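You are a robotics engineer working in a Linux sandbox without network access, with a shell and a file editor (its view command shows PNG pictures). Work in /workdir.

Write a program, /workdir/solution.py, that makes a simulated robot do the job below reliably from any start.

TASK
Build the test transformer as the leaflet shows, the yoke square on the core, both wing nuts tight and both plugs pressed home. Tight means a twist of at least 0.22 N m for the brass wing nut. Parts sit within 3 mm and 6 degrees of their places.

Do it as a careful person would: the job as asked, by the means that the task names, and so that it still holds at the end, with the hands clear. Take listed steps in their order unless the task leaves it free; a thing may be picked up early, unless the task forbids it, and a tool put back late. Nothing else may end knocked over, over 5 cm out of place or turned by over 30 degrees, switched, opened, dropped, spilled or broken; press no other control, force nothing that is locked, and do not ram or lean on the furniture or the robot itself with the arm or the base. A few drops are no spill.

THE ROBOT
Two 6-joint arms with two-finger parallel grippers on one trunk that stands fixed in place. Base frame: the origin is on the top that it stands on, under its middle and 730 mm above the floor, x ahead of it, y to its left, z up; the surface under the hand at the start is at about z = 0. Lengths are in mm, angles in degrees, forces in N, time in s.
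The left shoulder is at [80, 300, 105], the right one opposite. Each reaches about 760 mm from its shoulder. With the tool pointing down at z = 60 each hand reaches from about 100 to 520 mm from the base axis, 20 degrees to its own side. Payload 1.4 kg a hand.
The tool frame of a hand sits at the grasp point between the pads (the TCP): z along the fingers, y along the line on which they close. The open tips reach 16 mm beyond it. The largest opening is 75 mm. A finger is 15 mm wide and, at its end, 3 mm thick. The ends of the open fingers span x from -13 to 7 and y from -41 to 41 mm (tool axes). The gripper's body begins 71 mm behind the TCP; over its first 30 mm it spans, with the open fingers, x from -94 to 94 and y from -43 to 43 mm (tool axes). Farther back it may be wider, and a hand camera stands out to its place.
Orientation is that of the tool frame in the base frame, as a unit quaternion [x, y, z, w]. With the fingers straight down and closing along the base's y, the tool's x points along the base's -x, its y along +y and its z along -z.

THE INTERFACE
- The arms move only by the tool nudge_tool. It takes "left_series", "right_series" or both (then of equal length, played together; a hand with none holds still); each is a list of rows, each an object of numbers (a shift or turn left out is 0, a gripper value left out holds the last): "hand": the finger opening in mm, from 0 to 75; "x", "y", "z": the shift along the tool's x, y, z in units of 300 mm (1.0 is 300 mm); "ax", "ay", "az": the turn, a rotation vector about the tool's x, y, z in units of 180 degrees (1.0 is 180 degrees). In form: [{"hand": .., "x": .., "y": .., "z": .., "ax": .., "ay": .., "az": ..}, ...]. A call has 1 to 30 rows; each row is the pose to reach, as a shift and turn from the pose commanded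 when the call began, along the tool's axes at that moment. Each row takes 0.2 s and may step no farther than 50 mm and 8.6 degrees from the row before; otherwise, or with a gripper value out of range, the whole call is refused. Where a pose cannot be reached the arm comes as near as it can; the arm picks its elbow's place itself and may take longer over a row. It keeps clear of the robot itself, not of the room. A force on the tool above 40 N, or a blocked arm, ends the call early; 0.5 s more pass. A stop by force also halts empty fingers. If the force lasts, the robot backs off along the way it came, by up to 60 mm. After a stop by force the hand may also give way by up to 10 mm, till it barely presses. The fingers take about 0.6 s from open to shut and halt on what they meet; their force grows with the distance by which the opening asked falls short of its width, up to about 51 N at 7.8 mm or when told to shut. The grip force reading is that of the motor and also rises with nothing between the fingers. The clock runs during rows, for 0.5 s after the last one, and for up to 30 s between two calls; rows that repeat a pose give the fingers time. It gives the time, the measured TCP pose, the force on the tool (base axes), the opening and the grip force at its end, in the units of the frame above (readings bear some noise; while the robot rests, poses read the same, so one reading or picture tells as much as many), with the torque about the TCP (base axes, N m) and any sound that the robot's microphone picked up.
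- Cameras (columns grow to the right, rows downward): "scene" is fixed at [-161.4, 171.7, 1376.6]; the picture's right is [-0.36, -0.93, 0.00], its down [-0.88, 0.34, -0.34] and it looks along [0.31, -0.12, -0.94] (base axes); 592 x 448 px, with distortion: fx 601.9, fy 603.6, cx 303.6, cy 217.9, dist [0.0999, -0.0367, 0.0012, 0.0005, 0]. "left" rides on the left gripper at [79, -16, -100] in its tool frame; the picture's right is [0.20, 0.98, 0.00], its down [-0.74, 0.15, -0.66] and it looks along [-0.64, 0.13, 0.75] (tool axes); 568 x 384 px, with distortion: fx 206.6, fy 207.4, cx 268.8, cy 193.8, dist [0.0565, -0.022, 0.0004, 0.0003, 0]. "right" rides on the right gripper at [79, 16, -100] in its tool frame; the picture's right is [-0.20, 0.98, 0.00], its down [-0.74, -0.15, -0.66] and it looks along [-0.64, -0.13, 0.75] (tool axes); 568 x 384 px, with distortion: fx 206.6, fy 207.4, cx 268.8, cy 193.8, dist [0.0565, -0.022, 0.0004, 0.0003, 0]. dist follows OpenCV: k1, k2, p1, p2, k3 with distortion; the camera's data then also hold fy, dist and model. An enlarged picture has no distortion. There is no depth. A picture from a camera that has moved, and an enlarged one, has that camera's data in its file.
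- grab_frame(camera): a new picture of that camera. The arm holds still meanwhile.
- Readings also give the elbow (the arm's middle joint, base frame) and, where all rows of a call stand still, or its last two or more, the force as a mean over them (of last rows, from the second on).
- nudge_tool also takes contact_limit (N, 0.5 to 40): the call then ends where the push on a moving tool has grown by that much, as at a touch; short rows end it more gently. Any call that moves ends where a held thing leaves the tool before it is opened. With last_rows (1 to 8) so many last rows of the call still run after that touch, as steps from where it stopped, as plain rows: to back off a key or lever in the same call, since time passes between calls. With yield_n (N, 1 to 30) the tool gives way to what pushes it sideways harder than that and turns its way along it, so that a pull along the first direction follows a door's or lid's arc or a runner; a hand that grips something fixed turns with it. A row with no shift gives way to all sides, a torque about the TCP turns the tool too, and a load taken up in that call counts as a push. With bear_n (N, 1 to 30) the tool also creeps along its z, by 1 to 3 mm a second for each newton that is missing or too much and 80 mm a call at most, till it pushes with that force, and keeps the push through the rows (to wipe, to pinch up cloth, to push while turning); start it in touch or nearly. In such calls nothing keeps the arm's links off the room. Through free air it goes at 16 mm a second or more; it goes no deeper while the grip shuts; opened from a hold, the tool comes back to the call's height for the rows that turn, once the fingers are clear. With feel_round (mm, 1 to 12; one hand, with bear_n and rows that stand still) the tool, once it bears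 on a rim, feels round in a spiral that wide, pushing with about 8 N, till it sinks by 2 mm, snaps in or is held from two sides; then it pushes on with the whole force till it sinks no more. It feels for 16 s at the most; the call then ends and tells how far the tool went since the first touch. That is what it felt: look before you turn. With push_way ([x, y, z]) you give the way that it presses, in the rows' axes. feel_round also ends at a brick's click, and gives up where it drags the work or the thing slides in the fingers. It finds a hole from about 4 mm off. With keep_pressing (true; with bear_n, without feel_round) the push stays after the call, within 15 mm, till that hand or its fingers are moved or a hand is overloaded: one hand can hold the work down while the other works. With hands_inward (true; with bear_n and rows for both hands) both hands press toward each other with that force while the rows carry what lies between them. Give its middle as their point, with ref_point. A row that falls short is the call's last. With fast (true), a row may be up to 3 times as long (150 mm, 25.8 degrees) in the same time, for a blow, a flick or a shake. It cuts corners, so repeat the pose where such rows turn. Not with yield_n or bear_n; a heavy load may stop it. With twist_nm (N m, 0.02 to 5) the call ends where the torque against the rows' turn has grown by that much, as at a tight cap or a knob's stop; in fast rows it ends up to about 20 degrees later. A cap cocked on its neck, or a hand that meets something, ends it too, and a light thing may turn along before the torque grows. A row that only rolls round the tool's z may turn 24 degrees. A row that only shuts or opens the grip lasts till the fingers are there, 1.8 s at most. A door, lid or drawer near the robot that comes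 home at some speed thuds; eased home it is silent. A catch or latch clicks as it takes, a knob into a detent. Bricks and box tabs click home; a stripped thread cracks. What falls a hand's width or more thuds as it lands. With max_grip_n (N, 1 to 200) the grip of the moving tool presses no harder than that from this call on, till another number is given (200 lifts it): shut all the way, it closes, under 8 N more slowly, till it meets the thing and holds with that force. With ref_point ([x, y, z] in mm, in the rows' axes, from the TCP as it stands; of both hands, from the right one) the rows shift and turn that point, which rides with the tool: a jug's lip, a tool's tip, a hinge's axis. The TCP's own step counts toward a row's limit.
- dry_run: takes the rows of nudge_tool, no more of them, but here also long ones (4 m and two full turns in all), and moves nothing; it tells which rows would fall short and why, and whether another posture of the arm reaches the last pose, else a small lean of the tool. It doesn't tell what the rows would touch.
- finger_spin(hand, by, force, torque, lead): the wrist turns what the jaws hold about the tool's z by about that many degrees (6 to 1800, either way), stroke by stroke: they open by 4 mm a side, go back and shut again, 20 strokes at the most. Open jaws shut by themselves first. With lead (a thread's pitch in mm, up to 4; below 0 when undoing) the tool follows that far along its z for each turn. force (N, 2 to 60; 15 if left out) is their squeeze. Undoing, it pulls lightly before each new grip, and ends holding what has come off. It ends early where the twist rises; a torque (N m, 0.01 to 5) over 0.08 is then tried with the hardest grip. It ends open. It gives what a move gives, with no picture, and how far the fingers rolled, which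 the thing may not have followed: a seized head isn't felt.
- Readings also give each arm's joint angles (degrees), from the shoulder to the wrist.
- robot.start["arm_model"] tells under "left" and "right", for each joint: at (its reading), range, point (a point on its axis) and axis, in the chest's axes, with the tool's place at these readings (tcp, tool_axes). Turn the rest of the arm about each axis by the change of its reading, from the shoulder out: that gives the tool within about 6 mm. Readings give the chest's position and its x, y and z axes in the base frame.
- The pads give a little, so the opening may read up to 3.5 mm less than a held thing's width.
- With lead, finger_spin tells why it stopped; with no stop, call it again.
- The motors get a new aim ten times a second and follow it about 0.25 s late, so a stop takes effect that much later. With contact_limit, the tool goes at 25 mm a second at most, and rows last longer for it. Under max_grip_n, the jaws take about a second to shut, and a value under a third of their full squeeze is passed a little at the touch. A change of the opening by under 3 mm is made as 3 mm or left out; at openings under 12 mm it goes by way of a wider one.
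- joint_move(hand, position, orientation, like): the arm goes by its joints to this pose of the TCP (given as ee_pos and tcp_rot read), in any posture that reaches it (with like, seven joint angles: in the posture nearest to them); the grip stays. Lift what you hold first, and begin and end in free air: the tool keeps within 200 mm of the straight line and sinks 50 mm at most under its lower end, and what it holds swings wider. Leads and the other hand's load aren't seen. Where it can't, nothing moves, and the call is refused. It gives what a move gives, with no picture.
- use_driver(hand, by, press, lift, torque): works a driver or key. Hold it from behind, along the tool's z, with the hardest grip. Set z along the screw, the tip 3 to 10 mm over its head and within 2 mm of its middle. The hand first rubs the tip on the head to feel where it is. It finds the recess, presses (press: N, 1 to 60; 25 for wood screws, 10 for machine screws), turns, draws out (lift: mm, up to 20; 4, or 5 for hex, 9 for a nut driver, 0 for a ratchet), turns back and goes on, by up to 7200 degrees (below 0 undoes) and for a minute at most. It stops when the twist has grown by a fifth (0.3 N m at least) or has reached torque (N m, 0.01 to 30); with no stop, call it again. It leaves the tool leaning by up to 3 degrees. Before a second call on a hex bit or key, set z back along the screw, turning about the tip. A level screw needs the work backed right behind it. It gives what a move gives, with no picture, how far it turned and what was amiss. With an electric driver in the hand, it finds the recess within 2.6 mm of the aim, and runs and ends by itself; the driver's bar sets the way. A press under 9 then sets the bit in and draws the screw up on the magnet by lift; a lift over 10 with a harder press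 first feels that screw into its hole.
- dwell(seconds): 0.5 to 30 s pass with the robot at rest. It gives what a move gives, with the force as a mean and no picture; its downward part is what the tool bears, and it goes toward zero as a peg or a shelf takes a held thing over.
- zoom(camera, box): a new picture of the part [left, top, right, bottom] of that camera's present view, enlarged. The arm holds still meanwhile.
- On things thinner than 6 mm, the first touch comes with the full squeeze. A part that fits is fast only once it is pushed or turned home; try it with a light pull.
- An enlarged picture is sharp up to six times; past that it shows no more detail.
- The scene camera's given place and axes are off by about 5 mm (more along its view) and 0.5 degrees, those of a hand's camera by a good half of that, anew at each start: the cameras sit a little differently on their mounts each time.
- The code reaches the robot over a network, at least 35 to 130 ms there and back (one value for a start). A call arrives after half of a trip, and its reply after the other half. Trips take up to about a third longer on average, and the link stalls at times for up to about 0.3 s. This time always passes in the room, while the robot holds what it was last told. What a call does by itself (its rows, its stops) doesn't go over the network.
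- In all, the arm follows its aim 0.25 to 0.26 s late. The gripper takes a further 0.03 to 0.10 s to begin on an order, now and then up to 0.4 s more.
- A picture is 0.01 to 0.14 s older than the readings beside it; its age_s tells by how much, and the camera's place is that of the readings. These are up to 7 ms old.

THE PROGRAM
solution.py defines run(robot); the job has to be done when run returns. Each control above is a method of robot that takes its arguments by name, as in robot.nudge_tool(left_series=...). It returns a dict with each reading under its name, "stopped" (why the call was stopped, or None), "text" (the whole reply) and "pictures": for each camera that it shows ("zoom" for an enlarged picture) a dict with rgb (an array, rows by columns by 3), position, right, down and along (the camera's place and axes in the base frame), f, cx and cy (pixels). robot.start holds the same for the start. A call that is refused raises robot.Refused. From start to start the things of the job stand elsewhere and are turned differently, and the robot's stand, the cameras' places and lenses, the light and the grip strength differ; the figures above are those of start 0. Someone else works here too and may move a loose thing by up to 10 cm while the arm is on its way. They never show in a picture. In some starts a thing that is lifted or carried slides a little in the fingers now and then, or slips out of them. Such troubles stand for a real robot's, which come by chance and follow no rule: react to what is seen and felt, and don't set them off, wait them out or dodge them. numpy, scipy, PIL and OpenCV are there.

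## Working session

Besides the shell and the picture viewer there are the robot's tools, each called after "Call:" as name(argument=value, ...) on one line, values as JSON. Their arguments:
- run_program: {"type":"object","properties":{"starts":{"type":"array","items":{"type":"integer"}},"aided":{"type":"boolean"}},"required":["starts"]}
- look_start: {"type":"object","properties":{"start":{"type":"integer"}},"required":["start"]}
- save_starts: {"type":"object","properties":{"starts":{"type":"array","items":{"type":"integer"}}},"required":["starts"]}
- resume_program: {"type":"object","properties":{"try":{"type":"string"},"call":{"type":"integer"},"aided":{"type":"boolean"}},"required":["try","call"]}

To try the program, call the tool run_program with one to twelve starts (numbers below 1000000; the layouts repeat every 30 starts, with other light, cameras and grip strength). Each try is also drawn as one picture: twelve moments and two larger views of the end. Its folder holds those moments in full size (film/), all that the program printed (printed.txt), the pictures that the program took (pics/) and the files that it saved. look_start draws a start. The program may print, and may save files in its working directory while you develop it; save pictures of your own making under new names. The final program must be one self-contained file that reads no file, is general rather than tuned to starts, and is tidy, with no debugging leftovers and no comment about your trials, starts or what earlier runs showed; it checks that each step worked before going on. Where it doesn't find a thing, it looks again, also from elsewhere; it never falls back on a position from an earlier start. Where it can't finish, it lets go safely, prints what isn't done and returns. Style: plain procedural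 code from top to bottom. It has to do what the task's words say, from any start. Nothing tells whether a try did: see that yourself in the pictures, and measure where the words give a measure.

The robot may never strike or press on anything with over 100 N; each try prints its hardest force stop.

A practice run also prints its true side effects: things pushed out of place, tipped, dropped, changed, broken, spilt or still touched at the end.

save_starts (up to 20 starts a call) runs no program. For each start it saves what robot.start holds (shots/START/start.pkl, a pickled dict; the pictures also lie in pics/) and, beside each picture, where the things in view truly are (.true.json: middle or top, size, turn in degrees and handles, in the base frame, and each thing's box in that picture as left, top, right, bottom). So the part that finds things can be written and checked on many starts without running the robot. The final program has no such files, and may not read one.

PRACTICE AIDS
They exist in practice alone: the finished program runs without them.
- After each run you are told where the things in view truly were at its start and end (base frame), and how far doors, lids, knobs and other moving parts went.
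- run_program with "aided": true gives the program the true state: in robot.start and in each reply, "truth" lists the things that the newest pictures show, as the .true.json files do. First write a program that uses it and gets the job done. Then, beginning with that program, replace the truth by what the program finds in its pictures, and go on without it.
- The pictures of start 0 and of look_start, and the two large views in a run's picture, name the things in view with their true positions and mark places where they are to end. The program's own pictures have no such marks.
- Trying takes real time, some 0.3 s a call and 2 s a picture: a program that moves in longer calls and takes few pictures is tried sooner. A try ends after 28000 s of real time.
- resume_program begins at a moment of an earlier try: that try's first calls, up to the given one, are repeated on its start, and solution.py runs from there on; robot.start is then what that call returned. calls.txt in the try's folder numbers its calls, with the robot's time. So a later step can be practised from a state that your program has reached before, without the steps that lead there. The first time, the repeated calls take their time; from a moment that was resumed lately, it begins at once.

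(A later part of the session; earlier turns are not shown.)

```bash
cd /workdir; cat src/80_nuts.py src/90_build.py
```

```text
# ---------------------------------------------------------------- the wing nuts

NUT_CLEAR, NUT_GRIP = 52, 30.5  # the openings for passing round the wings and for a light grip on them
TIGHT, FIRM = 0.36, 0.43  # the readings of the twist that count and that are aimed at; they hold up to 0.1 N m of friction


def see_nut(side, name, near, unsure=4.0):
    """Looks for a nut on the stud near this pose. Notes its height and how its wings stand, and gives its pose."""
    part, (_, y, z) = S["parts"][name], apply(inv(stand_pose()), near[:3, 3])
    shape, y = part["shape"], 90 * np.sign(y)
    picture = enlarge(side, around(apply(inv(camera_at(side)) @ stand_pose(), (0, y, z)), 38))
    back, screens = inv(camera_of(picture)), screens_for(picture, [name])
    depths, grid = depth_map(picture, screens), np.mgrid[-1:2, -1:2, -3:4].reshape(3, -1).T * (1.5, 1.5, unsure / 2)
    found = []
    for angle in HALF:
        poses = back @ scatter(stand_pose() @ shift(0, y, z) @ turn("z", angle), np.c_[grid, 0 * grid])
        like = likeness(shape, poses, picture, depths)[0]
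        found.append((like.max(), poses[like.argmax()]))
    found.sort(key=lambda guess: -guess[0])
    fit = max((match(shape, pose, picture, screens, spread(1, 1, 1.5, 2, 2, 7), 0.75, depths) for _, pose in found[:3]),
              key=lambda fit: fit["worth"])
    note("nut on stud", fit)
    seen = inv(back @ stand_pose()) @ fit["pose"]
    print("   nut at", seen[:3, 3], "axis", seen[:3, 2], "yaw %.0f" % bearing(seen[:2, 0]))
    part["pose"] = stand_pose() @ shift(0, y, seen[2, 3]) @ turn("z", bearing(seen[:2, 0])) if fit["worth"] > 0.5 else None
    return None if part["pose"] is None else stand_pose() @ seen


def wing_grip(side, nut, roll):
    """The most upright tool pose at this roll that has the wings' tips of a nut between the pads."""
    outward = bearing(nut[:3, 3] - SHOULDER[side][:3, 3])
    tilts = np.array([turn("z", outward) @ turn("y", -tilt) @ turn("z", roll) @ DOWN for tilt in range(41)])
    tools = shift(*nut[:3, 3] + (0, 0, 13.5)) @ tilts @ shift(1, 0, -10)
    return tools[np.argmax(leeway(joints_for(side, shift(0, 0, 4) @ tools)) > 2)]


def wing_roll(side, nut, low):
    """The roll, from low to half a turn above it, at which the fingers close along the wings."""
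    return low + (bearing(nut[:2, 0]) - bearing(nut[:3, 3] - SHOULDER[side][:3, 3]) - low) % 180


def roll_of(side, nut):
    """The roll at which the hand now is round a nut."""
    return wrap(bearing(-tool_at(side)[:2, 0]) - bearing(nut[:3, 3] - SHOULDER[side][:3, 3]))


def rolling(side, nut, first, last):
    """Joint angles that roll the hand round a nut."""
    rolls = np.linspace(first, last, int(abs(last - first) / 20) + 2)
    return [joints_for(side, wing_grip(side, nut, roll)) for roll in rolls]


def stroke(side, nut, roll):
    """Turns a nut by up to half a turn in a light grip, which slips once it bears, and rolls back.

    Gives the roll at which its wings should then stand, or None if the grip is known to have slipped.
    """
    last = max(roll - 184, -94)
    turning, back = rolling(side, nut, roll, last), rolling(side, nut, last, last + 184)
    path = [turning[0]] * 3 + turning + [turning[-1]] * 2 + back + [back[-1]]
    gripping = len(turning) + 3
    openings = [NUT_CLEAR] + [NUT_GRIP] * gripping + [NUT_CLEAR] * (len(path) - gripping - 1)
    loads = [np.array([0, 0, -1.0, 0, 0, -0.05]) * (3 <= k < gripping) for k in range(len(path))]
    if play(side, path, openings, loads, fast=True):
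        open_to(side, NUT_CLEAR)
        return None
    return last + 180


def tighten(side, nut, roll):
    """Twists a nut on by up to 50 degrees in the hardest grip. Gives the twist that it withstood, in N m."""
    arm = S[side]
    play(side, [joints_for(side, wing_grip(side, nut, roll))] * 5, [NUT_CLEAR] * 2 + [0] * 3)
    first, angle, twists, most = tool_at(side), 0.0, [0.0], 0.0
    axis = shift(*apply(first, (-1, 0, 10)))
    while angle < 50 and most < FIRM and twists[-1] > most - 0.15:
        angle += 8 if twists[-1] < 0.22 else 3.5
        if not 30 < arm["width"] < 38 or play(side, [joints_for(side, axis @ turn("z", -angle) @ inv(axis) @ first)] * 3):
            break
        twists.append(arm["moment"][2])
        most = max(most, np.mean(twists[-2:]))
        note("twist", angle, "turned %.2f" % miss_of(tool_at(side), first)[5], arm["moment"], arm["width"], arm["force"])
    play(side, [arm["joints"]] * 3, [arm["opening"], NUT_CLEAR, NUT_CLEAR])
    return most


def screw_down(name):
    """Runs a nut down its stud and tightens it. Tells whether it is tight."""
    part = S["parts"][name]
    side, nut, due, twist, bears = near_side(part["pose"][:3, 3]), part["pose"], None, 0.0, False
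    park(other_side(side))
    if not travel(side, joints_for(side, wing_grip(side, shift(0, 0, 26) @ nut, wing_roll(side, nut, -70))), NUT_CLEAR):
        return False
    for count in range(32):
        before, nut = nut, see_nut(side, name, nut)
        if nut is None:
            rise(side, 20)
            nut = see_nut(side, name, before, 8.0)
        if nut is None:
            break
        roll, here = wing_roll(side, nut, -70), roll_of(side, nut)
        if tips_height(tool_at(side)) > nut[2, 3] + 16:
            play(side, rolling(side, shift(0, 0, 24) @ nut, here, roll), NUT_CLEAR, fast=True)
            glide(side, wing_grip(side, nut, roll))
        elif abs(here - roll) > 12:
            play(side, rolling(side, nut, here, roll), NUT_CLEAR, fast=True)
        overdue = count % 8 == 7 and nut[2, 3] < 154.5
        if bears or overdue or (due is not None and abs(wrap(roll - due, 180)) > 25):
            snap("tighten " + name)
            twist, due = tighten(side, nut, roll), None
            bears = twist > 0.16
            if twist > TIGHT:
                break
        else:
            due = stroke(side, nut, roll)
            bears = due is None
    rise(side, 30)
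    nut = None if nut is None else see_nut(side, name, nut)
    return nut is not None and nut[2, 3] < 156.5 and twist > TIGHT


# ---------------------------------------------------------------- the plugs

HOME = shift(-36.1, 0, 50)  # a plug that is pressed home, in its coil's frame
SHOULDERS = {"bridging plug": 26, "lamp plug": 18}  # the heights at which the fingertips press
STRADDLE = 17  # the opening that has a fingertip on each side of the lamp


def lean_on(side, tool, point, before, force):
    """Lets a point of the tool, which stays over this pose, press down with a force that was another before."""
    joints = joints_for(side, shift(0, 0, (tool_at(side) - tool)[2, 3]) @ tool)
    return play(side, [joints] * 3, loads=[downward((before + force) / 2), downward(force), downward(force)], point=point)


def push_in(side, eye, base, seat, place):
    """Pushes the held plug into its sockets far enough to stand there. Tells whether it does."""
    arm, before, height = S[side], 2.0, np.inf
    tool, point = place @ inv(arm["grip"]), arm["grip"][:3, 3]
    for force in (4, 8, 12, 17, 22):
        stopped, before = lean_on(side, tool, point, before, force), force
        place = None if stopped else compare(side, eye, base, seat)
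        if place is None:
            break
        height = (held_pose(side) - place)[2, 3]
        print("   pushed in", force, miss_of(held_pose(side), place), arm["force"], "read", (tool_at(side) - tool)[2, 3].round(1))
        if height < 1.5:
            break
    if not stopped:
        lean_on(side, tool, point, before, 0)
    return height < 4


def pressing_tool(side, name):
    """The pose at which both fingertips rest on top of a plug, with the hand as clear of the rest as may be."""
    plug = S["parts"][name]["pose"]
    top = apply(plug, (0, 0, SHOULDERS[name]))
    heading = wrap(bearing(plug[:2, 0]), 180)
    tools = np.array([shift(*top) @ pointing(heading, tilt) @ shift(-5, 0, -15) for tilt in range(6, 46, 3)])
    things = things_around(side, name)
    costs = strain(side, tools, (-8, 25)) + np.arange(len(tools)) * 0.3
    costs += 8 - np.min([gaps(hand_balls(side, STRADDLE), shift(0, 0, rise) @ tools, things, 8) for rise in (-6, 0, 15)], axis=0)
    return tools[costs.argmin()]


def press_home(eye, name, coil):
    """Presses a plug with the fingertips, harder each time, till it is seen to be home. Tells whether it is."""
    part = S["parts"][name]
    side = near_side(S["parts"][coil]["pose"][:3, 3])
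    seen, before = inspect(eye, name, coil), np.inf
    for force in (14, 24, 33, 42, 55):
        if seen is None or norm((seen - HOME)[:2, 3]) > 2.5 or seen[2, 2] < 0.99:
            return False
        print("   plug stands", miss_of(nearest_alike(name, seen, HOME), HOME))
        park(other_side(side))
        if not travel(side, joints_for(side, shift(0, 0, 22) @ pressing_tool(side, name)), STRADDLE):
            return False
        see_part(side, name, 2.0)
        snap("press " + name)
        tool, last = pressing_tool(side, name), 0.0
        glide(side, tool, 8)
        for step in np.linspace(0, force, int(force / 6) + 2)[1:]:
            stopped, last = lean_on(side, tool, (5, 0, 15), last, step), step
            print("   press %.0f" % step, miss_of(tool_at(side), tool), S[side]["force"])
            if stopped:
                break
        else:
            lean_on(side, tool, (5, 0, 15), last, 0)
        rise(side, 24)
        seen = inspect(side, name, coil)
        if seen is not None:
            proud = (seen - HOME)[2, 3]
            print("   proud", proud)
            if proud < 0.8 and before - proud < 0.4:
                return sits(name, seen, HOME)
            before = proud
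    return before < 1.5 and seen is not None and sits(name, seen, HOME)


# ---------------------------------------------------------------- the job

# The leaflet's steps: the part, its base, where the hand leaves it there, and the height above that at which it enters.
STEPS = [("left spacer", "stand", shift(0, 42, 54), 66), ("right spacer", "stand", shift(0, -42, 54), 66),
         ("red coil", "stand", shift(0, 42, 62), 58), ("blue coil", "stand", shift(0, -42, 62), 58),
         ("plate", "stand", shift(0, 0, 112), 8), ("yoke", "stand", shift(0, 0, 120), 0), ("bar", "stand", shift(0, 0, 146), 22),
         ("left nut", "stand", shift(0, 90, 160.5), 7.5), ("right nut", "stand", shift(0, -90, 160.5), 7.5),
         ("bridging plug", "red coil", shift(0, 0, 7) @ HOME, 8), ("lamp plug", "blue coil", shift(0, 0, 7) @ HOME, 8)]


def swap_twins(name, only_if_nearer):
    """Lets the left and the right one of a pair of loose parts change names. Tells whether they did."""
    if not name.startswith("left"):
        return False
    one, other = S["parts"][name], S["parts"][name.replace("left", "right")]
    if other["pose"] is None or (only_if_nearer and one["pose"] is not None and one["pose"][1, 3] > other["pose"][1, 3]):
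        return False
    S["parts"][name], S["parts"][name.replace("left", "right")] = other, one
    return True


def secure(eye, name, base, seat):
    """Finishes a part that was left on its seat and checks it. Tells whether it is as the leaflet wants it."""
    part = S["parts"][name]
    if part["kind"] == "nut":
        done = screw_down(name)
        seat = inv(stand_pose()) @ part["pose"] if done else None
    elif "plug" in name:
        done, seat = press_home(eye, name, base), HOME
    else:
        seen = inspect(eye, name, base)
        done = seen is not None and sits(name, seen, seat)
    part["seat"] = S["parts"][base]["seat"] @ seat if done else None
    if done:
        part["pose"] = stand_pose() @ part["seat"]
    return done


def fit_part(name, base, seat, entry):
    """Does one step of the leaflet, and makes up for what goes wrong in it. Tells whether it is done."""
    swap_twins(name, True)
    side, swapped = "right", False
    for _ in range(14):
        part = S["parts"][name]
        if any(S[side]["holds"] for side in SIDES) or (part["pose"] is None and not find(name)):
            return False
        snap("plan " + name)
        step = 30 if part["kind"] == "nut" else PERIODS.get(part["kind"], 180)
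        goals = np.array([S["parts"][base]["pose"] @ seat @ turn("z", angle) for angle in range(0, 360, step)])
        off = (part["pose"] - goals[0])[:3, 3]
        if part["kind"] in SMALL and norm(off[:2]) < 2.5 and off[2] < entry - 2 or sits(name, part["pose"], goals[0]):
            if secure(side, name, base, seat):
                return True
            if part["pose"] is None or part["kind"] in SMALL and norm((part["pose"] - goals[0])[:2, 3]) < 2.5:
                continue
        move, final = plan(name, goals, entry)
        if move is None:
            if not swapped and swap_twins(name, False):
                swapped = True
            elif not make_room(name):
                return False
            continue
        side, grip, width, goal = move
        note("PLAN " + name, side, final, "tilt %.0f > %.0f" % (np.degrees(np.arccos(-(part["pose"] @ grip)[2, 2])), np.degrees(np.arccos(-(goal @ grip)[2, 2]))), "width", width, "to", goal[:3, 3])
        turned_seat = inv(S["parts"][base]["pose"]) @ goal
        if not pick(side, name, grip, width):
            note("WENT WRONG pick " + name)
            free_hand(side)
        elif not (set_on(side, base, turned_seat, entry) if final else put_down(side, goal)):
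            note("WENT WRONG place " + name)
            blame(side, name, grip, 20 if holding(side) else 5)
            free_hand(side)
        elif final and secure(other_side(side) if name in ("yoke", "bar") else side, name, base, seat):
            return True
    return False


def build():
    """Builds the transformer step by step, as far as that works."""
    if not (spot_stand() and all(calibrate_arm(side) and park(side) for side in SIDES)):
        return
    S["headroom"] = 95
    look_round()
    for name, *place in STEPS:
        if not fit_part(name, *place):
            return
        note("DONE " + name)
        S["done"].append(name)
        if name == "bar":
            del S["parts"]["bar"]
            S["parts"]["stand"].update(kind="stand with bar", shape=SHAPES["stand with bar"])


def run(robot):
    begin(robot)
    try:
        build()
    except robot.Refused as refusal:
        print("The robot refused a call:", refusal)
    for side in SIDES:
        with suppress(robot.Refused):
            free_hand(side)
            park(side)
    undone = [name for name, *_ in STEPS if name not in S["done"]]
    print("Not done: " + ", ".join(undone) if undone else "The transformer is built.")
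```

```bash
cd /workdir; cat src/50_move.py src/60_look.py src/65_find.py
```

```text
# ---------------------------------------------------------------- moving
# The joints are springs with friction. So each aim leads the angles that are wanted: by
# what friction holds back, by the sag under the load, and by the force to be exerted.

STIFFNESS = np.array([80, 80, 80, 10, 10, 10])  # N m per radian
FRICTION = np.array([0.15, 0.26, 0.25, 0.22, 0.2, 0.18])  # degrees
PARKED = {"left": np.array([35, -15, -5, 85, 0, 0.0]), "right": np.array([-35, -15, -5, 85, 0, 0.0])}
WEIGHTS = {"red coil": 3.0, "blue coil": 3.0, "yoke": 5.5, "bar": 2.0, "plate": 0.4}  # N


def note_readings(reply):
    S["time"] = reply["time"]
    for side in SIDES:
        pose = shift(*reply[side + "_ee_pos"])
        pose[:3, :3] = Rotation.from_quat(reply[side + "_tcp_rot"]).as_matrix()
        S[side].update(joints=solve(SHOULDER[side], pose), reading=pose, width=reply[side + "_grip_width"],
                       force=np.array(reply[side + "_ft_force"]), moment=np.array(reply[side + "_moment"]))


def compliance(side, joints, point):
    """The matrix that takes a force (N) at a point, and a torque (N m), to the joints' give."""
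    frames = true_chain(side, joints)
    axes = np.array([frame[:3, "xyz".index(axis)] for frame, (_, axis) in zip(frames, LINKS)])
    levers = (point - np.array([frame[:3, 3] for frame in frames[:6]])) / 1000
    return np.degrees(np.c_[np.cross(axes, levers), axes] / STIFFNESS[:, None])


def aim_for(side, joints, load=(0, 0, 0, 0, 0, 0), point=(0, 0, 14)):
    """The aim that keeps these angles while a point of the tool's frame exerts a force and a torque."""
    arm, tool = S[side], tool_at(side, joints)
    aim = joints + arm["droop"] + compliance(side, joints, apply(tool, point)) @ load
    if arm["holds"] in WEIGHTS:
        middle = apply(tool @ arm["grip"], S["parts"][arm["holds"]]["shape"]["corners"].mean(0))
        aim += compliance(side, joints, middle)[:, 2] * WEIGHTS[arm["holds"]]
    return aim


def settle(side, angles):
    """Commands the pose that the arm has, after it fell short of its aim by an unknown amount."""
    arm = S[side]
    arm["aim"], attitude = arm["joints"], Rotation.from_matrix(arm["reading"][:3, :3]).as_quat()
    with suppress(S["robot"].Refused):
        note_readings(S["robot"].joint_move(hand=side, position=arm["reading"][:3, 3].tolist(),
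                                            orientation=attitude.tolist(), like=list(angles)))


def send(side, aims, opening=None, fast=False):
    """Plays joint aims as rows, with one opening or one for each. Tells why the robot stopped early, if it did."""
    arm, steps, aims = S[side], [], np.clip(aims, LOWEST - 1.5, HIGHEST + 1.5)
    for before, aim, hand in zip([arm["aim"], *aims], aims, np.broadcast_to(opening, len(aims))):
        count = 1 + int(strides(before, aim, 47, 25 if fast else 8.2))
        steps += [(step, hand) for step in np.linspace(before, aim, count + 1)[1:]]
    for first in range(0, len(steps), 30):
        back, rows = inv(chain(EYE, arm["aim"])[6]), []
        for aim, hand in steps[first:first + 30]:
            six = to_six(back @ chain(EYE, aim)[6]) / (300, 300, 300, 180, 180, 180)
            rows.append(dict(zip(("x", "y", "z", "ax", "ay", "az"), six.tolist())))
            if hand is not None:
                rows[-1]["hand"] = arm["opening"] = float(hand)
        reply = S["robot"].nudge_tool(**{side + "_series": rows}, **({"fast": True} if fast else {}))
        note_readings(reply)
        arm["aim"] = arm["joints"] if reply["stopped"] else aim
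        if reply["stopped"]:
            note("STOPPED " + reply["stopped"])
            return reply["stopped"]
        if "out of reach" in reply["text"]:
            note("STOPPED out of reach")
            settle(side, reply[side + "_joint angles"])
            return "out of reach"
    return None


def play(side, path, opening=None, loads=None, point=(0, 0, 14), fast=False):
    """Leads the arm through these joint angles, with a load to exert at each if there is any."""
    arm, rubbing, aims = S[side], np.zeros(6), []
    if leeway(np.array(path)).min() < -0.5:
        return "out of reach"
    for k, (before, joints) in enumerate(zip([arm["joints"], *path], path)):
        rubbing = np.clip(rubbing + (joints - before) / 0.08, -1, 1)
        aims.append(aim_for(side, joints, np.zeros(6) if loads is None else loads[k], point) + FRICTION * rubbing)
    return send(side, aims, opening, fast)


def rows_along(way, millimetres=44.0, degrees=7.8):
    """Joint angles along a way, in steps no longer than that, which begin and end gently."""
    path, legs = [], list(zip(way, way[1:]))
    for k, (a, b) in enumerate(legs):
        length = strides(a, b, millimetres, degrees)
        head, tail = [0.5] * (k == 0), [0.5, 0.15] * (k == len(legs) - 1)
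        steps = np.array(head + [1.0] * max(int(np.ceil(length - sum(head + tail))), not head + tail) + tail)
        path += [a + (b - a) * share for share in np.cumsum(steps) / steps.sum()]
    return path


def hinders(side, joints):
    """Whether an arm is near where the other one would be at these joint angles."""
    other = other_side(side)
    return gaps(moving_balls(other), tool_at(other, joints)[None], obstacles(other)[1:3], 70)[0] < 60


def travel(side, goal, opening=None):
    """Takes the arm round all that is known to the goal's joint angles. Tells whether it got there."""
    arm, other = S[side], other_side(side)
    if leeway(goal) > 0 and np.abs(S[other]["joints"] - PARKED[other]).max() < 3 and hinders(other, goal):
        travel(other, PARKED[other] * (2.7, 1, 1, 1, 1, 1))
    way = (find_way(side, goal, opening, 12) or find_way(side, goal, opening, 6)) if leeway(goal) > 0 else None
    if way is None or play(side, rows_along([arm["joints"], *way], 32.0 if arm["holds"] else 44.0) + [goal], opening):
        return False
    arm["droop"] = arm["droop"] + 0.1 * np.clip(goal - arm["joints"], -0.6, 0.6)
    return True


def line(side, start, goal, step):
    """Joint angles that take the tool straight from one pose to another, and gently to rest."""
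    distance, angle = apart(start, goal)
    count = int(max(distance / step, angle / 3.5)) + 1
    shares = [*(np.arange(1, count) / count), 1 - 0.25 / count, 1]
    return list(joints_for(side, np.array([between(start, goal, share) for share in shares])))


def glide(side, goal, step=10.0, opening=None):
    return play(side, line(side, tool_at(side), goal, step), opening)


def downward(newtons):
    return np.array([0, 0, -newtons, 0, 0, 0.0])


def open_to(side, opening, rows=3):
    return send(side, [S[side]["aim"]] * rows, opening)


# ---------------------------------------------------------------- taking pictures

def camera_pose(shot):
    pose = shift(*shot["position"])
    pose[:3, :3] = Rotation.from_matrix(np.array([shot["right"], shot["down"], shot["along"]]).T).as_matrix()
    return pose


def box_around(lens, points):
    """The part of a camera's view that shows these points of its frame."""
    size = np.array(lens["rgb"].shape[1::-1])
    flat = points[:, :2] / np.maximum(points[:, 2:], 10)
    flat *= 1 + lens["dist"][0] * np.minimum(norm(flat), 1)[:, None] ** 2 * 0.7
    pixels = np.clip(flat * lens["f"] + (lens["cx"], lens["cy"]), 0, size)
    half = size / 2 * np.clip((np.ptp(pixels, axis=0) / size).max(), 1 / 6, 1)
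    middle = np.clip((pixels.min(0) + pixels.max(0)) / 2, half, size - half)
    return np.round(np.r_[middle - half, middle + half]).astype(int).tolist()


def enlarge(side, points):
    """An enlarged picture of a hand's camera that shows these points of its frame."""
    shot = S["robot"].zoom(camera=side, box=box_around(S[side]["lens"], points))["pictures"]["zoom"]
    S[side]["joints"] = solve(SHOULDER[side], camera_pose(shot) @ inv(S[side]["read mount"]))
    other = tool_at(other_side(side))
    return dict(prepare(shot, S[side]["mat"]), side=side, joints=S[side]["joints"], width=S[side]["width"],
                other=other if norm((other - tool_at(side))[:3, 3]) < 450 else None)


def around(centre, radius):
    """Points round a place, for framing it."""
    return centre + radius * np.vstack([np.eye(3), -np.eye(3)])


def camera_of(picture):
    return camera_at(picture["side"], picture["joints"])


def screens_for(picture, without=()):
    """What may hide things in a hand camera's picture, in its frame."""
    side, back = picture["side"], inv(camera_of(picture))
    screens = [(part["shape"], back @ part["pose"], 0.3) for name, part in S["parts"].items()
               if part["pose"] is not None and name not in without]
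    hands = [(S[side], inv(S[side]["mount"]), picture["width"], 1.5)]
    if picture["other"] is not None:
        hands.append((S[other_side(side)], back @ picture["other"], S[other_side(side)]["width"], 3.0))
    for arm, tool, width, growth in hands:
        screens.append((hand_model(round(width)), tool, growth))
        if arm["holds"] and arm["holds"] not in without:
            screens.append((S["parts"][arm["holds"]]["shape"], tool @ arm["grip"], 0.7))
    return screens


def viewpoints(side, target, distances, way=(0, 0, -1)):
    """Joint angles from which the camera has the target clear of the fingers, best first.

    Best is to look along the given way from the first distance, with little travel.
    """
    arm = S[side]
    heading = bearing(target - SHOULDER[side][:3, 3])
    turns = np.array([pointing(heading + h, t) for h in range(-120, 121, 20) for t in range(-30, 61, 6)])
    poses, costs = [], []
    for rank, distance in enumerate(distances):
        for above in (16, 23, 30):
            sight = turn("x", above)[:3, 2] * distance
            tools = turns.copy()
            tools[:, :3, 3] = target - turns[:, :3, :3] @ apply(arm["mount"], sight)
            slant = np.degrees(np.arccos(np.clip(turns[:, :3, :3] @ arm["mount"][:3, :3] @ unit(sight) @ way, -1, 1)))
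            poses.append(tools)
            costs.append(np.maximum(slant, 12) + 8 * rank)
    joints = joints_for(side, np.vstack(poses))
    costs = np.concatenate(costs) + 0.15 * np.abs(joints - arm["joints"]).max(1)
    balls, things = moving_balls(side), obstacles(side)
    usable = np.flatnonzero(leeway(joints) > 1)
    for k in usable[np.argsort(costs[usable])]:
        tool = tool_at(side, joints[k])
        if apply(tool, balls[:, :3])[:, 2].min() > S["headroom"] and arm_gap(side, joints[k], balls, things) > 18:
            yield joints[k]


def go_and_see(side, target, distances, way=(0, 0, -1)):
    """Brings the camera to where it sees the target well."""
    for _, joints in zip(range(4), viewpoints(side, np.asarray(target, float), distances, way)):
        if travel(side, joints):
            return True
    return False


# ---------------------------------------------------------------- finding the stand and the parts

# All things on the board, the large ones first, since they are then ruled out in the search for the small.
KINDS = {"stand": "stand", "red coil": "red coil", "blue coil": "blue coil", "plate": "plate", "bar": "bar",
         "plate rack": "plate rack", "bar rack": "bar rack", "yoke": "yoke", "holder": "holder",
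         "left spacer": "spacer", "right spacer": "spacer", "lamp plug": "lamp plug",
         "bridging plug": "bridging plug", "left nut": "nut", "right nut": "nut"}
LOOSE = [name for name in KINDS if name not in ("stand", "plate rack", "bar rack", "holder")]
PERIODS = {"spacer": 90, "red coil": 360, "blue coil": 360}  # the turns after which parts look the same; else 180
SMALL = ("nut", "lamp plug", "bridging plug")


def begin(robot):
    S.clear()
    S.update(robot=robot, errors=np.zeros(39), sightings=[], headroom=180, done=[], left={}, right={})
    S["parts"] = {name: {"kind": kind, "shape": SHAPES[kind], "pose": None, "seat": None, "last": None,
                         "refuted": [], "bad grips": []} for name, kind in KINDS.items()}
    note_readings(robot.start)
    for side in SIDES:
        arm, lens = S[side], robot.start["pictures"][side]
        mount = inv(arm["reading"]) @ camera_pose(lens)
        arm.update({"aim": arm["joints"], "opening": arm["width"], "holds": None, "grip": None, "lens": lens,
                    "droop": np.zeros(6),
                    "read mount": mount, "mount": mount, "mat": mat_tint(tints(lens["rgb"]))})


def spot_stand():
    """Finds the stand roughly with the scene camera. The arms make way if they hide it."""
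    lens, shape = S["robot"].start["pictures"]["scene"], SHAPES["stand"]
    area = np.array([(150, -290), (520, 290)])
    points = apply(inv(camera_pose(lens)), block(*area.T, (0, 0)))
    best, seen = 0.45, None
    for outward in (None, 0, 40, -30):
        for side, s in zip(SIDES, (1, -1)):
            if outward is not None:
                raised = np.r_[S[side]["joints"][0], PARKED[side][1:]]
                play(side, rows_along([S[side]["joints"], raised, PARKED[side] + (s * outward, 0, 0, 0, 0, 0)]))
        shot = S["robot"].zoom(camera="scene", box=box_around(lens, points))["pictures"]["zoom"]
        picture, camera = prepare(shot, mat_tint(tints(shot["rgb"]))), camera_pose(shot)
        depths = depth_map(picture, [])
        found = sorted(guesses(shape, [(EYE, range(-30, 31, 10))], picture, camera, depths, area), key=lambda g: -g[0])
        for _, pose, step in found[:4]:
            fit = match(shape, inv(camera) @ pose, picture, [], planar_doubt(shape, pose, step, step, 15, 1, 1, 5), 0.7, depths)
            note("spot", fit)
            if fit["worth"] > best:
                best, seen = fit["worth"], camera @ fit["pose"]
        if best > 0.62:
            break
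    if seen is not None:
        S["errors"][36:] = *seen[:2, 3], bearing(seen[:2, 0])
        S["error doubt"] = spread(*ARM_DOUBT, *ARM_DOUBT, 14, 14, 2)
        S["parts"]["stand"].update(seat=EYE, pose=stand_pose())
    return seen is not None


def find_fingertips(side):
    """Corrects the camera's place on the hand by the open fingertips."""
    arm = S[side]
    back, half = inv(arm["read mount"]), arm["width"] / 2
    pictures = [enlarge(side, apply(back, block((-10, 8), (y - 5, y + 5), (0, 20)))) for y in (-half, half)]
    doubt = carry(arm["read mount"]) @ spread(3, 3, 5, 0.1, 0.1, 0.1) @ carry(arm["read mount"]).T
    tips = tips_model(arm["width"])
    fits = [refine(tips, shift(x, y, z) @ back, pictures, [], doubt, (30, 22, 15, 10, 6, 4, 3), back)
            for x in (-3.5, 0, 3.5) for y in (-3, 0, 3) for z in (-8, 0, 8)]
    best = max(fits, key=lambda fit: fit["met"])
    print("tips", side, round(best["met"], 2), (best["pose"] @ inv(back))[:3, 3].round(1))
    if best["met"] > 0.72:
        arm["mount"] = inv(best["pose"])
    return best["met"] > 0.72


def see_stand(side, about=(0, 0, 70), radius=130):
    """Looks at the stand from where the hand is. Gives its pose as it shows from there, and calibrates by it."""
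    picture = enlarge(side, around(apply(inv(camera_at(side)) @ stand_pose(), about), radius))
    doubt = 2 * sight_doubt(side, picture["joints"], stand_pose())
    fit = match(S["parts"]["stand"]["shape"], inv(camera_of(picture)) @ stand_pose(), picture,
                screens_for(picture, ["stand"]), doubt, 0.7)
    note("stand", fit)
    if fit["met"] < 0.58 or fit["count"] < 40:
        return None
    S["sightings"].append((side, picture["joints"], fit["pose"], np.linalg.inv(fit["information"] + 1e-3 * np.eye(6)), None))
    calibrate()
    return camera_of(picture) @ fit["pose"]


def calibrate_arm(side):
    """Shows the stand to a hand's camera from several sides."""
    inward, tips, count = (-1 if side == "left" else 1), False, 0
    for way in ((7, 0, -7), (4, 4 * inward, -8), (0, 7 * inward, -7), (6, 3 * inward, -6), (2, 0, -9)):
        if (count < 3 or not tips) and go_and_see(side, apply(stand_pose(), (-10, 0, 60)), (260, 230, 200), unit(np.array(way))):
            tips = tips or find_fingertips(side)
            count += see_stand(side, (-10, 0, 60), 150) is not None
    return tips and count >= 2


def board_area(margin=0.0):
    return stand_pose()[:2, 3] + np.array([(-150 - margin, -445 - margin), (185, 445 + margin)])


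def overlaps(name, pose):
    """Whether a part at this pose would lie deep inside a thing that is known."""
    others = [(part["shape"], inv(part["pose"])) for other, part in S["parts"].items()
              if part["pose"] is not None and other != name and (other != "holder" or "plug" not in name)]
    return gap(held_balls(S["parts"][name]["shape"], EYE), pose, others) < -4.5


def pins_show(shape, pose, picture, screens):
    """How much speaks for a plug's pins being where this pose has them; 0 if they would be hidden."""
    points = apply(pose, [(0, y, -z) for y in (-9.5, 9.5) for z in np.linspace(3, 14, 12)])
    points -= 2.2 * unit(points)
    pixels = to_pixels(picture, points)
    seen = in_picture(picture, pixels) & ~hidden(points, [(shape, pose, -0.2), *screens])
    return np.mean(seen * (look_up(paint_map(picture, "brass"), pixels, 2) - 0.3))


def search(name, pictures, usual=True, starts=()):
    """Looks for a part at these poses and all over the pictures, and notes where it lies if it is there."""
    part, found, tried, fits = S["parts"][name], [], [], []
    shape, small = part["shape"], part["kind"] in SMALL
    ways = rests(part["kind"])[:1 + small + (part["kind"] == "nut")] if usual else rests(part["kind"])
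    part["pose"] = None
    for picture in pictures:
        screens = screens_for(picture)
        view = picture, screens, depth_map(picture, screens)
        found += [(*guess, view) for guess in guesses(shape, ways, picture, camera_of(picture), view[2], board_area(55 * small))]
    found.sort(key=lambda guess: -guess[0])
    for score, pose, step, (picture, screens, depths) in [(2, pose, 4.0, view) for pose in starts] + found:
        if len(tried) == 10 or score < max(0.35, 0.7 * found[0][0] if found else 0):
            break
        if any(seen is picture and apart(pose, other)[0] < 15 and apart(pose, other)[1] < 25 for seen, other in tried):
            continue
        tried.append((picture, pose))
        doubt = planar_doubt(shape, pose, step, step, 3, 1 + 5 * small, 1 + 5 * small, 7)
        both = [match(shape, inv(camera_of(picture)) @ pose, picture, screens, doubt, 0.8, depths)]
        if name == "bridging plug":
            both.append(judge(dict(both[0], pose=both[0]["pose"] @ shift(0, 0, 26) @ turn("y", 180)), shape, picture, depths))
        for fit in both:
            pose, worth = camera_of(picture) @ fit["pose"], fit["worth"] * min(1, fit["seen"] + 0.15)
            if worth > 0.56 and (score == 2 or not overlaps(name, pose)):
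                worth += 0.7 * pins_show(shape, fit["pose"], picture, screens) if "plug" in name else 0
                worth *= 0.8 ** sum(norm(pose[:3, 3] - place) < 15 for place in part["refuted"])
                fits.append((worth, fit, picture))
    note("search " + name, max(fits, key=lambda entry: entry[0])[1] if fits else None)
    if fits:
        note_pose(name, *max(fits, key=lambda entry: entry[0])[1:])
    return bool(fits)


def note_pose(name, fit, picture):
    """Notes where a part was seen. One that lies level on the mat or its rack also calibrates the arm."""
    part, pose = S["parts"][name], camera_of(picture) @ fit["pose"]
    height = rests(part["kind"])[0][0][2, 3]
    sure = part["kind"] not in SMALL and fit["worth"] > 0.75 and fit["seen"] > 0.7
    if sure and abs(pose[2, 3] - height) < 5 and apart(pose, level(pose, height))[1] < 3:
        doubt = np.linalg.inv(fit["information"] + 1e-3 * np.eye(6)) + spread(0, 0, 0.5, 0.2, 0.2, 0)
        S["sightings"].append((picture["side"], picture["joints"], fit["pose"], doubt, height))
        calibrate()
    part["pose"] = pose = camera_of(picture) @ fit["pose"]
    if name + " rack" in S["parts"] and S["parts"][name + " rack"]["pose"] is None and abs(pose[2, 3] - MAT - 12) < 5:
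        S["parts"][name + " rack"]["pose"] = level(pose, MAT)


def survey(side, places, distances=(290, 250, 215)):
    """Pictures of these places on the board, given from the stand."""
    pictures = []
    for x, y in places:
        target = apply(stand_pose(), (x, y, MAT))
        if go_and_see(side, target, distances):
            pictures.append(enlarge(side, apply(inv(camera_at(side)), target + block((-100, 100), (-125, 125), (0, 0)))))
    return pictures


def at_rest(kind, pose):
    """The pose in which a part would rest that was seen like this, or None if it is near none."""
    middle = SHAPES[kind]["corners"].mean(0)
    for rest, _ in rests(kind):
        spin = pose[:3, :3] @ rest[:3, :3].T
        near = turn("z", bearing((spin[0, 0] + spin[1, 1], spin[1, 0] - spin[0, 1]))) @ rest
        miss = apply(pose, middle) - apply(near, middle)
        if abs(miss[2]) < 4 and apart(pose, near)[1] < (11 if kind == "nut" else 6):
            return shift(*miss[:2]) @ near
    return None


def frame_part(side, shape, pose, margin):
    """An enlarged picture of a model at this pose."""
    corners = shape["corners"]
    return enlarge(side, apply(inv(camera_at(side)) @ pose, corners + margin * np.sign(corners - corners.mean(0))))


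def see_part(side, name, unsure=4.0):
    """Looks at a loose part from where the hand is. Tells whether it is still about where it was."""
    part = S["parts"][name]
    shape, rest = part["shape"], at_rest(part["kind"], part["pose"])
    pose, tilt = (part["pose"], 5) if rest is None else (rest, 1)
    if unsure > 3 and part["kind"] in SMALL:
        return search(name, [frame_part(side, shape, pose, 12 + 2 * unsure)], False, [pose])
    picture = frame_part(side, shape, pose, 4 + 2 * unsure)
    doubt = planar_doubt(shape, pose, unsure, unsure, 3 if rest is None else 1.5, tilt, tilt, 1 + unsure)
    fit = match(shape, inv(camera_of(picture)) @ pose, picture, screens_for(picture, [name]), doubt, 0.8)
    note("see " + name, fit)
    if fit["worth"] > 0.56:
        note_pose(name, fit, picture)
    return fit["worth"] > 0.56


def park(side):
    return np.abs(S[side]["joints"] - PARKED[side]).max() < 3 or travel(side, PARKED[side])


def near_side(point):
    return "left" if point[1] > stand_pose()[1, 3] else "right"


def look_round(usual=True, aside=0):
    """Pictures the whole board, and finds all that is loose on it anew."""
    pictures = []
    for side, s in zip(SIDES, (1, -1)):
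        park(other_side(side))
        places = ((-50, 130), (95, 130), (95, 270), (95, 390), (-50, 390), (-50, 270))
        pictures += survey(side, [(x - aside, s * (y - aside)) for x, y in places])
    park("right")
    loose = [name for name, part in S["parts"].items() if part["seat"] is None and "rack" not in name]
    for name in loose:
        S["parts"][name]["pose"] = None
    for name in loose:
        if not search(name, pictures) and not usual:
            search(name, pictures, False)


def find(name):
    """Looks for a part round where it last was, and then all over the board."""
    part = S["parts"][name]
    if part["last"] is not None:
        side, (x, y, _) = near_side(part["last"]), apply(inv(stand_pose()), part["last"])
        park(other_side(side))
        for place in ((x, y), (x - 60, y + 40), (x + 60, y - 40)):
            if search(name, survey(side, [np.clip(place, (-90, -400), (110, 400))]), False):
                return True
    for aside in (0, 45):
        if part["pose"] is None:
            look_round(False, aside)
    return part["pose"] is not None


def grip_doubt(side, scale):
    """How a held part may have slid and swung between the pads."""
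    lever = carry(inv(S[side]["grip"]) @ shift(0, 0, 8))
    return lever @ spread(scale, 0.7, scale, 1.0, 2 * scale, 1.0) @ lever.T


def note_grip(side, grip, slack=1.0):
    """Notes how a part was seen in the hand, but for what the pads would not let it do."""
    arm, pad = S[side], shift(0, 0, 8)
    most = np.array([99, slack, 99, 2.5 * slack, 180, 2.5 * slack])
    slip = np.clip(to_six(inv(pad) @ grip @ arm["taken at"] @ pad), -most, most)
    arm["grip"] = pad @ from_six(slip) @ inv(arm["taken at"] @ pad)


def see_held(side, unsure=2.0):
    """Looks how the part sits in the hand. Tells whether it is there."""
    arm = S[side]
    shape, back = S["parts"][arm["holds"]]["shape"], inv(arm["mount"])
    picture = frame_part(side, shape, tool_at(side) @ arm["grip"], 4 + 2 * unsure)
    screens = [(hand_model(round(picture["width"])), back, 1.5)]
    for scale in (unsure, 3 * unsure):
        fit = match(shape, back @ arm["grip"], picture, screens, grip_doubt(side, scale), 0.75)
        note("held " + arm["holds"], fit)
        if fit["worth"] > 0.55 or (fit["met"] > 0.68 and fit["worth"] > 0.4):
            print("   moved in hand", to_six(shift(0, 0, -8) @ arm["mount"] @ fit["pose"] @ inv(arm["grip"]) @ shift(0, 0, 8)).round(1))
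            note_grip(side, arm["mount"] @ fit["pose"])
            return True
    return False


def note(what, fit=None, *more):
    if isinstance(fit, dict): print("%6.1f %s met %.2f like %.2f seen %.2f n %d" % (S.get("time", 0), what, fit["met"], fit["like"], fit["seen"], fit["count"]))
    else: print("%6.1f" % S.get("time", 0), what, *([] if fit is None else [fit]), *more)
```

```bash
cd /workdir; cat src/30_arm.py src/40_room.py
```

```text
# ---------------------------------------------------------------- the arms' kinematics

SHOULDER = {"left": shift(60, 300, 105), "right": shift(60, -300, 105)}
LINKS = [(shift(), "z"), (shift(20), "y"), (shift(0, 0, 264), "y"), (shift(245, 0, 60), "y"),
         (shift(74), "z"), (shift(35.3), "x")]
FLANGE = shift(131, 0, -44) @ turn("y", 90)
LOWEST, HIGHEST = np.array([-125, -60, -88, -88, -88, -118]), np.array([125, 118, 80, 88, 88, 118])
DOWN = turn("y", 180)


def chain(base, joints):
    """The frames of the six joints and of the tool."""
    frames = [base]
    for (link, axis), angle in zip(LINKS, joints):
        frames.append(frames[-1] @ link @ turn(axis, angle))
    return frames[1:] + [frames[-1] @ FLANGE]


def solve(base, poses):
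    """The joint angles for one tool pose or many; NaN where it is out of reach."""
    wrist = inv(base) @ poses @ inv(LINKS[5][0] @ FLANGE)
    x, y, z = wrist[..., 0, 3], wrist[..., 1, 3], wrist[..., 2, 3]
    yaw = np.arctan2(y, x)
    ahead = np.cos(yaw) * wrist[..., 0, 0] + np.sin(yaw) * wrist[..., 1, 0]
    across = [np.cos(yaw) * wrist[..., 1, k] - np.sin(yaw) * wrist[..., 0, k] for k in range(3)]
    pitch = np.arctan2(-wrist[..., 2, 0], ahead)
    out, up = np.hypot(x, y) - 20 - 74 * np.cos(pitch), z + 74 * np.sin(pitch)
    span = np.hypot(out, up)
    with np.errstate(invalid="ignore"):
        upper = np.arctan2(out, up) - np.arccos((264 ** 2 + span ** 2 - 245 ** 2 - 60 ** 2) / (2 * 264 * span))
    fore = np.arctan2(60, 245) - np.arctan2(up - 264 * np.cos(upper), out - 264 * np.sin(upper))
    return np.degrees(np.stack([yaw, upper, fore - upper, pitch - fore, np.arcsin(np.clip(across[0], -1, 1)),
                                np.arctan2(-across[2], across[1])], -1))


def leeway(joints):
    """The degrees left to the nearest joint limit."""
    return np.nan_to_num(np.minimum(joints - LOWEST, HIGHEST - joints).min(-1), nan=-99)


def pointing(heading, tilt=0.0, lean=0.0):
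    """A tool that points down, tilted toward this heading, which is away from its camera."""
    return turn("z", heading) @ turn("y", -tilt) @ turn("x", lean) @ DOWN


# ---------------------------------------------------------------- calibration
# The unknowns: for each arm the error of its base (6), its joints (6) and its tool (6),
# and then the stand's x, y and turn.

FIRST = {"left": 0, "right": 18}
ARM_DOUBT = [7, 4, 3, 0.5, 0.9, 0.5] + [0.5, 0.7, 0.7, 2.5, 2, 2] + [2, 2, 2, 0.4, 0.4, 0.4]
READING_DOUBT = spread(0.5, 0.5, 0.5, 0.15, 0.15, 0.15)


def true_chain(side, joints):
    error = S["errors"][FIRST[side]:]
    frames = chain(SHOULDER[side] @ from_six(error[:6]), joints + error[6:12])
    return frames[:6] + [frames[6] @ from_six(error[12:18])]


def tool_at(side, joints=None):
    """Where the tool truly is at these readings of the joints, or at the present ones."""
    return true_chain(side, S[side]["joints"] if joints is None else joints)[6]


def camera_at(side, joints=None):
    return tool_at(side, joints) @ S[side]["mount"]


def joints_for(side, poses):
    """The readings at which the tool truly has these poses."""
    error = S["errors"][FIRST[side]:]
    return solve(SHOULDER[side] @ from_six(error[:6]), poses @ inv(from_six(error[12:18]))) - error[6:12]


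def stand_pose():
    return shift(*S["errors"][36:38]) @ turn("z", S["errors"][38])


def error_slopes(side, joints, pose):
    """How a thing that the camera sees at this pose seems to move, in its own frame, with the unknowns."""
    frames, back, first = true_chain(side, joints), inv(pose), FIRST[side]
    slopes = np.zeros((6, 39))
    slopes[:, first:first + 6] = carry(back @ SHOULDER[side])
    for k, (_, axis) in enumerate(LINKS):
        slopes[:, first + 6 + k] = carry(back @ frames[k])[:, 3 + "xyz".index(axis)]
    slopes[:, first + 12:first + 18] = carry(back @ frames[6])
    return slopes


def reading_doubt(side, joints, pose):
    lever = carry(inv(pose) @ camera_at(side, joints))
    return lever @ READING_DOUBT @ lever.T


def sight_doubt(side, joints, pose):
    """How unsure it is where a thing of the stand's frame shows to the camera."""
    slopes = error_slopes(side, joints, pose)
    slopes[:, 36:] = -carry(inv(pose) @ stand_pose())[:, [0, 1, 5]]
    return slopes @ S["error doubt"] @ slopes.T + reading_doubt(side, joints, pose)


def calibrate():
    """Fits the unknowns to all sightings: of the stand, and of things that lie level on the mat."""
    stiffness, before = np.linalg.inv(spread(*ARM_DOUBT, *ARM_DOUBT, 1e4, 1e4, 30)), stand_pose()
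    for _ in range(3):
        matrix, pull = stiffness.copy(), -stiffness @ S["errors"]
        for side, joints, seen, doubt, height in S["sightings"]:
            pose = camera_at(side, joints) @ seen
            slopes, doubt = error_slopes(side, joints, pose), doubt + reading_doubt(side, joints, pose)
            if height is None:
                miss, rows = to_six(inv(stand_pose()) @ pose), slice(0, 6)
                slopes[[0, 1, 5], [36, 37, 38]] = -1
            else:
                miss, rows = to_six(inv(level(pose, height)) @ pose), slice(2, 5)
            slopes, miss, weight = slopes[rows], miss[rows], np.linalg.inv(doubt[rows, rows])
            weight /= 1 + miss @ weight @ miss / 30 * (len(S["sightings"]) > 8)
            matrix += slopes.T @ weight @ slopes
            pull -= slopes.T @ weight @ miss
        S["error doubt"] = np.linalg.inv(matrix)
        S["errors"] = S["errors"] + S["error doubt"] @ pull
    for part in S["parts"].values():
        if part["pose"] is not None:
            part["pose"] = stand_pose() @ inv(before) @ part["pose"]


def level(pose, height):
    return shift(*pose[:2, 3], height) @ turn("z", bearing(pose[:2, 0]))


# ---------------------------------------------------------------- keeping clear of things

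# A finger from its tip on: z, the x of its back edge, its thickness.
FINGER = np.array([(16, -5, 3), (-12, -29, 9.5), (-32, -49, 16), (-45, -75, 21), (-52, -93, 23), (-60, -93, 24)])
# Round the stand: the table, the board, and the strip behind it with the basket and the leaflet.
ROOM = model(fill=[("any", block((-900, 900), (-900, 900), (-90, 0))), ("any", block((-145, 185), (-440, 440), (-90, MAT))),
                   *[("any", block((x, 900), (-900, 900), (0, z))) for x, z in ((193, 124), (240, 175), (300, 280))]])
TRUNK = model(fill=[("any", block((-40, 40), (-40, 40), (0, 800)))]
              + [("any", block((15, 105), (y - 50, y + 50), (0, 150))) for y in (-300, 300)])
FOREARM = model(fill=[("any", block((-40, 290), (-45, 45), (-40, 110)))])
WRIST = model(fill=[("any", block((-95, 100), (-65, 65), (-250, 16)))])
# Changes of the shoulder, the elbow and the wrist that raise the hand.
DETOURS = [(0, 0, 0), (-4, 0, 0), (-8, 0, 0), (-14, 0, 0), (-14, 8, 0), (-22, 0, 0), (-24, 14, 0), (-32, 0, 0), (-36, 14, 0),
           (-45, 5, 0), (0, -12, 12), (0, -25, 25), (-10, -30, 40), (0, -15, 0), (0, -30, 0), (0, -25, -20)]


@lru_cache(maxsize=None)
def hand_model(opening):
    """The hand as it hides things from the cameras."""
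    solids = [block((-94, 10), (-43, 43), (-85, -57)), block((-80, -8), (-36, 36), (-200, -85))]
    for s in (1, -1):
        for rows in zip(FINGER, FINGER[1:]):
            solids.append(np.array([(x, s * (opening / 2 + y), z) for z, back, thick in rows
                                    for x in (back, 6.5) for y in (0, thick)]))
    return model(fill=[("any", p) for p in solids])


@lru_cache(maxsize=None)
def hand_balls(side, opening):
    """Balls (x, y, z, radius) that cover the hand, with more to spare the farther they are from the tips."""
    balls = []
    for z in (16, 13, 9, 4, -2, -9, -17, -26, -35, -44, -52, -60):
        back, thick = (np.interp(-z, -FINGER[:, 0], FINGER[:, k]) for k in (1, 2))
        spare = 0.04 * (16 - z)
        balls += [(x, s * (opening / 2 + y), z, spare) for s in (1, -1) for y in (spare, thick)
                  for x in np.linspace(back, 6, 3 + int((16 - z) / 9))]
    balls += [(x, y, -71, 17) for x in np.linspace(-80, -4, 6) for y in np.linspace(-30, 30, 5)]
    balls += [(-44, 0, z, 36) for z in (-100, -125, -150)]
    camera = np.array([86, -18 if side == "left" else 18, -107])
    balls += [(*p, 11) for p in np.linspace((-15, 0, -125), camera, 10)] + [(*camera, 24)]
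    return np.array(balls, float)


def held_balls(shape, grip):
    """Points on a held part, in the tool's frame."""
    edges = shape["edges"]
    points = edges[::max(1, len(edges) // 150), :3]
    return np.c_[apply(grip, points), np.zeros(len(points))]


def obstacles(side, without=()):
    """All that an arm has to keep clear of: (model, the inverse of its pose)."""
    other = true_chain(other_side(side), S[other_side(side)]["joints"])
    found = [(ROOM, stand_pose()), (FOREARM, other[2]), (WRIST, other[6])]
    found += [(part["shape"], part["pose"]) for name, part in S["parts"].items()
              if part["pose"] is not None and name not in without]
    return [(shape, inv(pose)) for shape, pose in found]


def other_side(side):
    return "right" if side == "left" else "left"


def gaps(balls, poses, things, most=25.0):
    """For each pose: the least distance between balls in its frame and these obstacles."""
    least = np.full(len(poses), float(most))
    for shape, back in things:
        local = back @ poses
        points = balls[:, :3] @ local[:, :3, :3].transpose(0, 2, 1) + local[:, None, :3, 3]
        reach = balls[:, 3:] + most
        pose, ball = np.nonzero(((points > shape["corners"][0] - reach) & (points < shape["corners"][-1] + reach)).all(-1))
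        if len(pose):
            beyond = np.abs(points[pose, ball][:, None] - shape["middles"]) - shape["halves"]
            distance = norm(np.maximum(beyond, 0)) + np.minimum(beyond.max(-1), 0)
            np.minimum.at(least, pose, distance.min(1) - balls[ball, 3])
    return least


def gap(balls, pose, things):
    return gaps(balls, pose[None], things)[0]


def link_gaps(side, joints, things):
    """For each set of joint angles: the least distance of the forearm and the wrist from the obstacles and the trunk."""
    yaw, upper, elbow, wrist, aside, _ = np.radians(joints).T[..., None]
    fore, hand = upper + elbow, upper + elbow + wrist
    along, over = np.array([0, 60, 120, 180, 245, 245, 245]), np.array([40, 40, 40, 40, 60, 60, 60])
    beyond = np.array([0, 0, 0, 0, 0, 74, 74]) + np.cos(aside) * (0, 0, 0, 0, 0, 0, 35)
    across = np.sin(aside) * (0, 0, 0, 0, 0, 0, 35)
    out = 20 + 264 * np.sin(upper) + along * np.cos(fore) + over * np.sin(fore) + beyond * np.cos(hand)
    up = 264 * np.cos(upper) - along * np.sin(fore) + over * np.cos(fore) - beyond * np.sin(hand)
    points = np.stack([out * np.cos(yaw) - across * np.sin(yaw), out * np.sin(yaw) + across * np.cos(yaw), up], -1)
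    poses = np.tile(EYE, (7 * len(joints), 1, 1))
    poses[:, :3, 3] = apply(SHOULDER[side], points).reshape(-1, 3)
    least = gaps(np.array([(0, 0, 0, 46.0)]), poses, things + [(TRUNK, EYE)]).reshape(-1, 7).min(1)
    return np.minimum(least, camera_gaps(side, joints))


def camera_gaps(side, joints):
    """For each set of joint angles: the least distance of the hand's camera from its own upper arm and shoulder."""
    _, upper, elbow, wrist, aside, roll = np.radians(joints).T
    off = -18 if side == "left" else 18
    y, z = off * np.cos(roll) + 130 * np.sin(roll), off * np.sin(roll) - 130 * np.cos(roll)
    beyond, across = 74 + 59 * np.cos(aside) - y * np.sin(aside), 59 * np.sin(aside) + y * np.cos(aside)
    plane = 264j + (245 + 60j + (beyond + 1j * z) * np.exp(-1j * wrist)) * np.exp(-1j * elbow)
    from_arm = np.hypot(np.abs(plane - 1j * np.clip(plane.imag, 0, 264)), across) - 42
    plane = 20 + plane * np.exp(-1j * upper)
    return np.minimum(from_arm, np.hypot(np.abs(plane - 1j * np.minimum(plane.imag, 0)), across) - 48) - 24


def arm_gap(side, joints, balls, things):
    return min(gap(balls, tool_at(side, joints), things), link_gaps(side, joints[None], things)[0])


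def moving_balls(side, opening=None):
    """The hand with what it holds."""
    arm = S[side]
    balls = hand_balls(side, round(arm["opening"] if opening is None else opening))
    if arm["holds"]:
        balls = np.vstack([balls, held_balls(S["parts"][arm["holds"]]["shape"], arm["grip"])])
    return balls


def strides(a, b, millimetres, degrees):
    """How many steps of that size the tool needs between two sets of joint angles."""
    poses = [chain(EYE, q)[6] for q in np.linspace(a, b, 7)]
    return 6 * max((np.array(apart(p, q)) / (millimetres, degrees)).max() for p, q in zip(poses, poses[1:]))


def find_way(side, goal, opening, margin):
    """Joint angles to pass on a free way to the goal: straight, or by as small a detour as will do."""
    start, balls, things = S[side]["joints"], moving_balls(side, opening), obstacles(side)
    spare = [min(margin, arm_gap(side, q, balls, things) - 1.5) for q in (start, goal)]
    known = {}

    def free(a, b):
        if (key := (*a, *b)) not in known:
            count = int(strides(a, b, 14, 5)) + 2
            first, last = (s if q is end else margin for s, q, end in zip(spare, (a, b), (start, goal)))
            known[key] = all(arm_gap(side, a + (b - a) * k / count, balls, things)
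                             >= min(margin, first + 2 * k - 2, last + 2 * (count - k) - 2)
                             for k in sorted(range(1, count + 1), key=lambda k: k % 4))
        return known[key]

    for pair in sorted(((a, b) for a in DETOURS for b in DETOURS), key=lambda pair: np.abs(pair).sum()):
        vias = [np.clip(q + (0, *detour, 0, 0), LOWEST, HIGHEST) for q, detour in zip((start, goal), pair) if any(detour)]
        way = [start, *vias, goal]
        if all(free(a, b) for a, b in zip(way, way[1:])):
            return way[1:]
    return None
```

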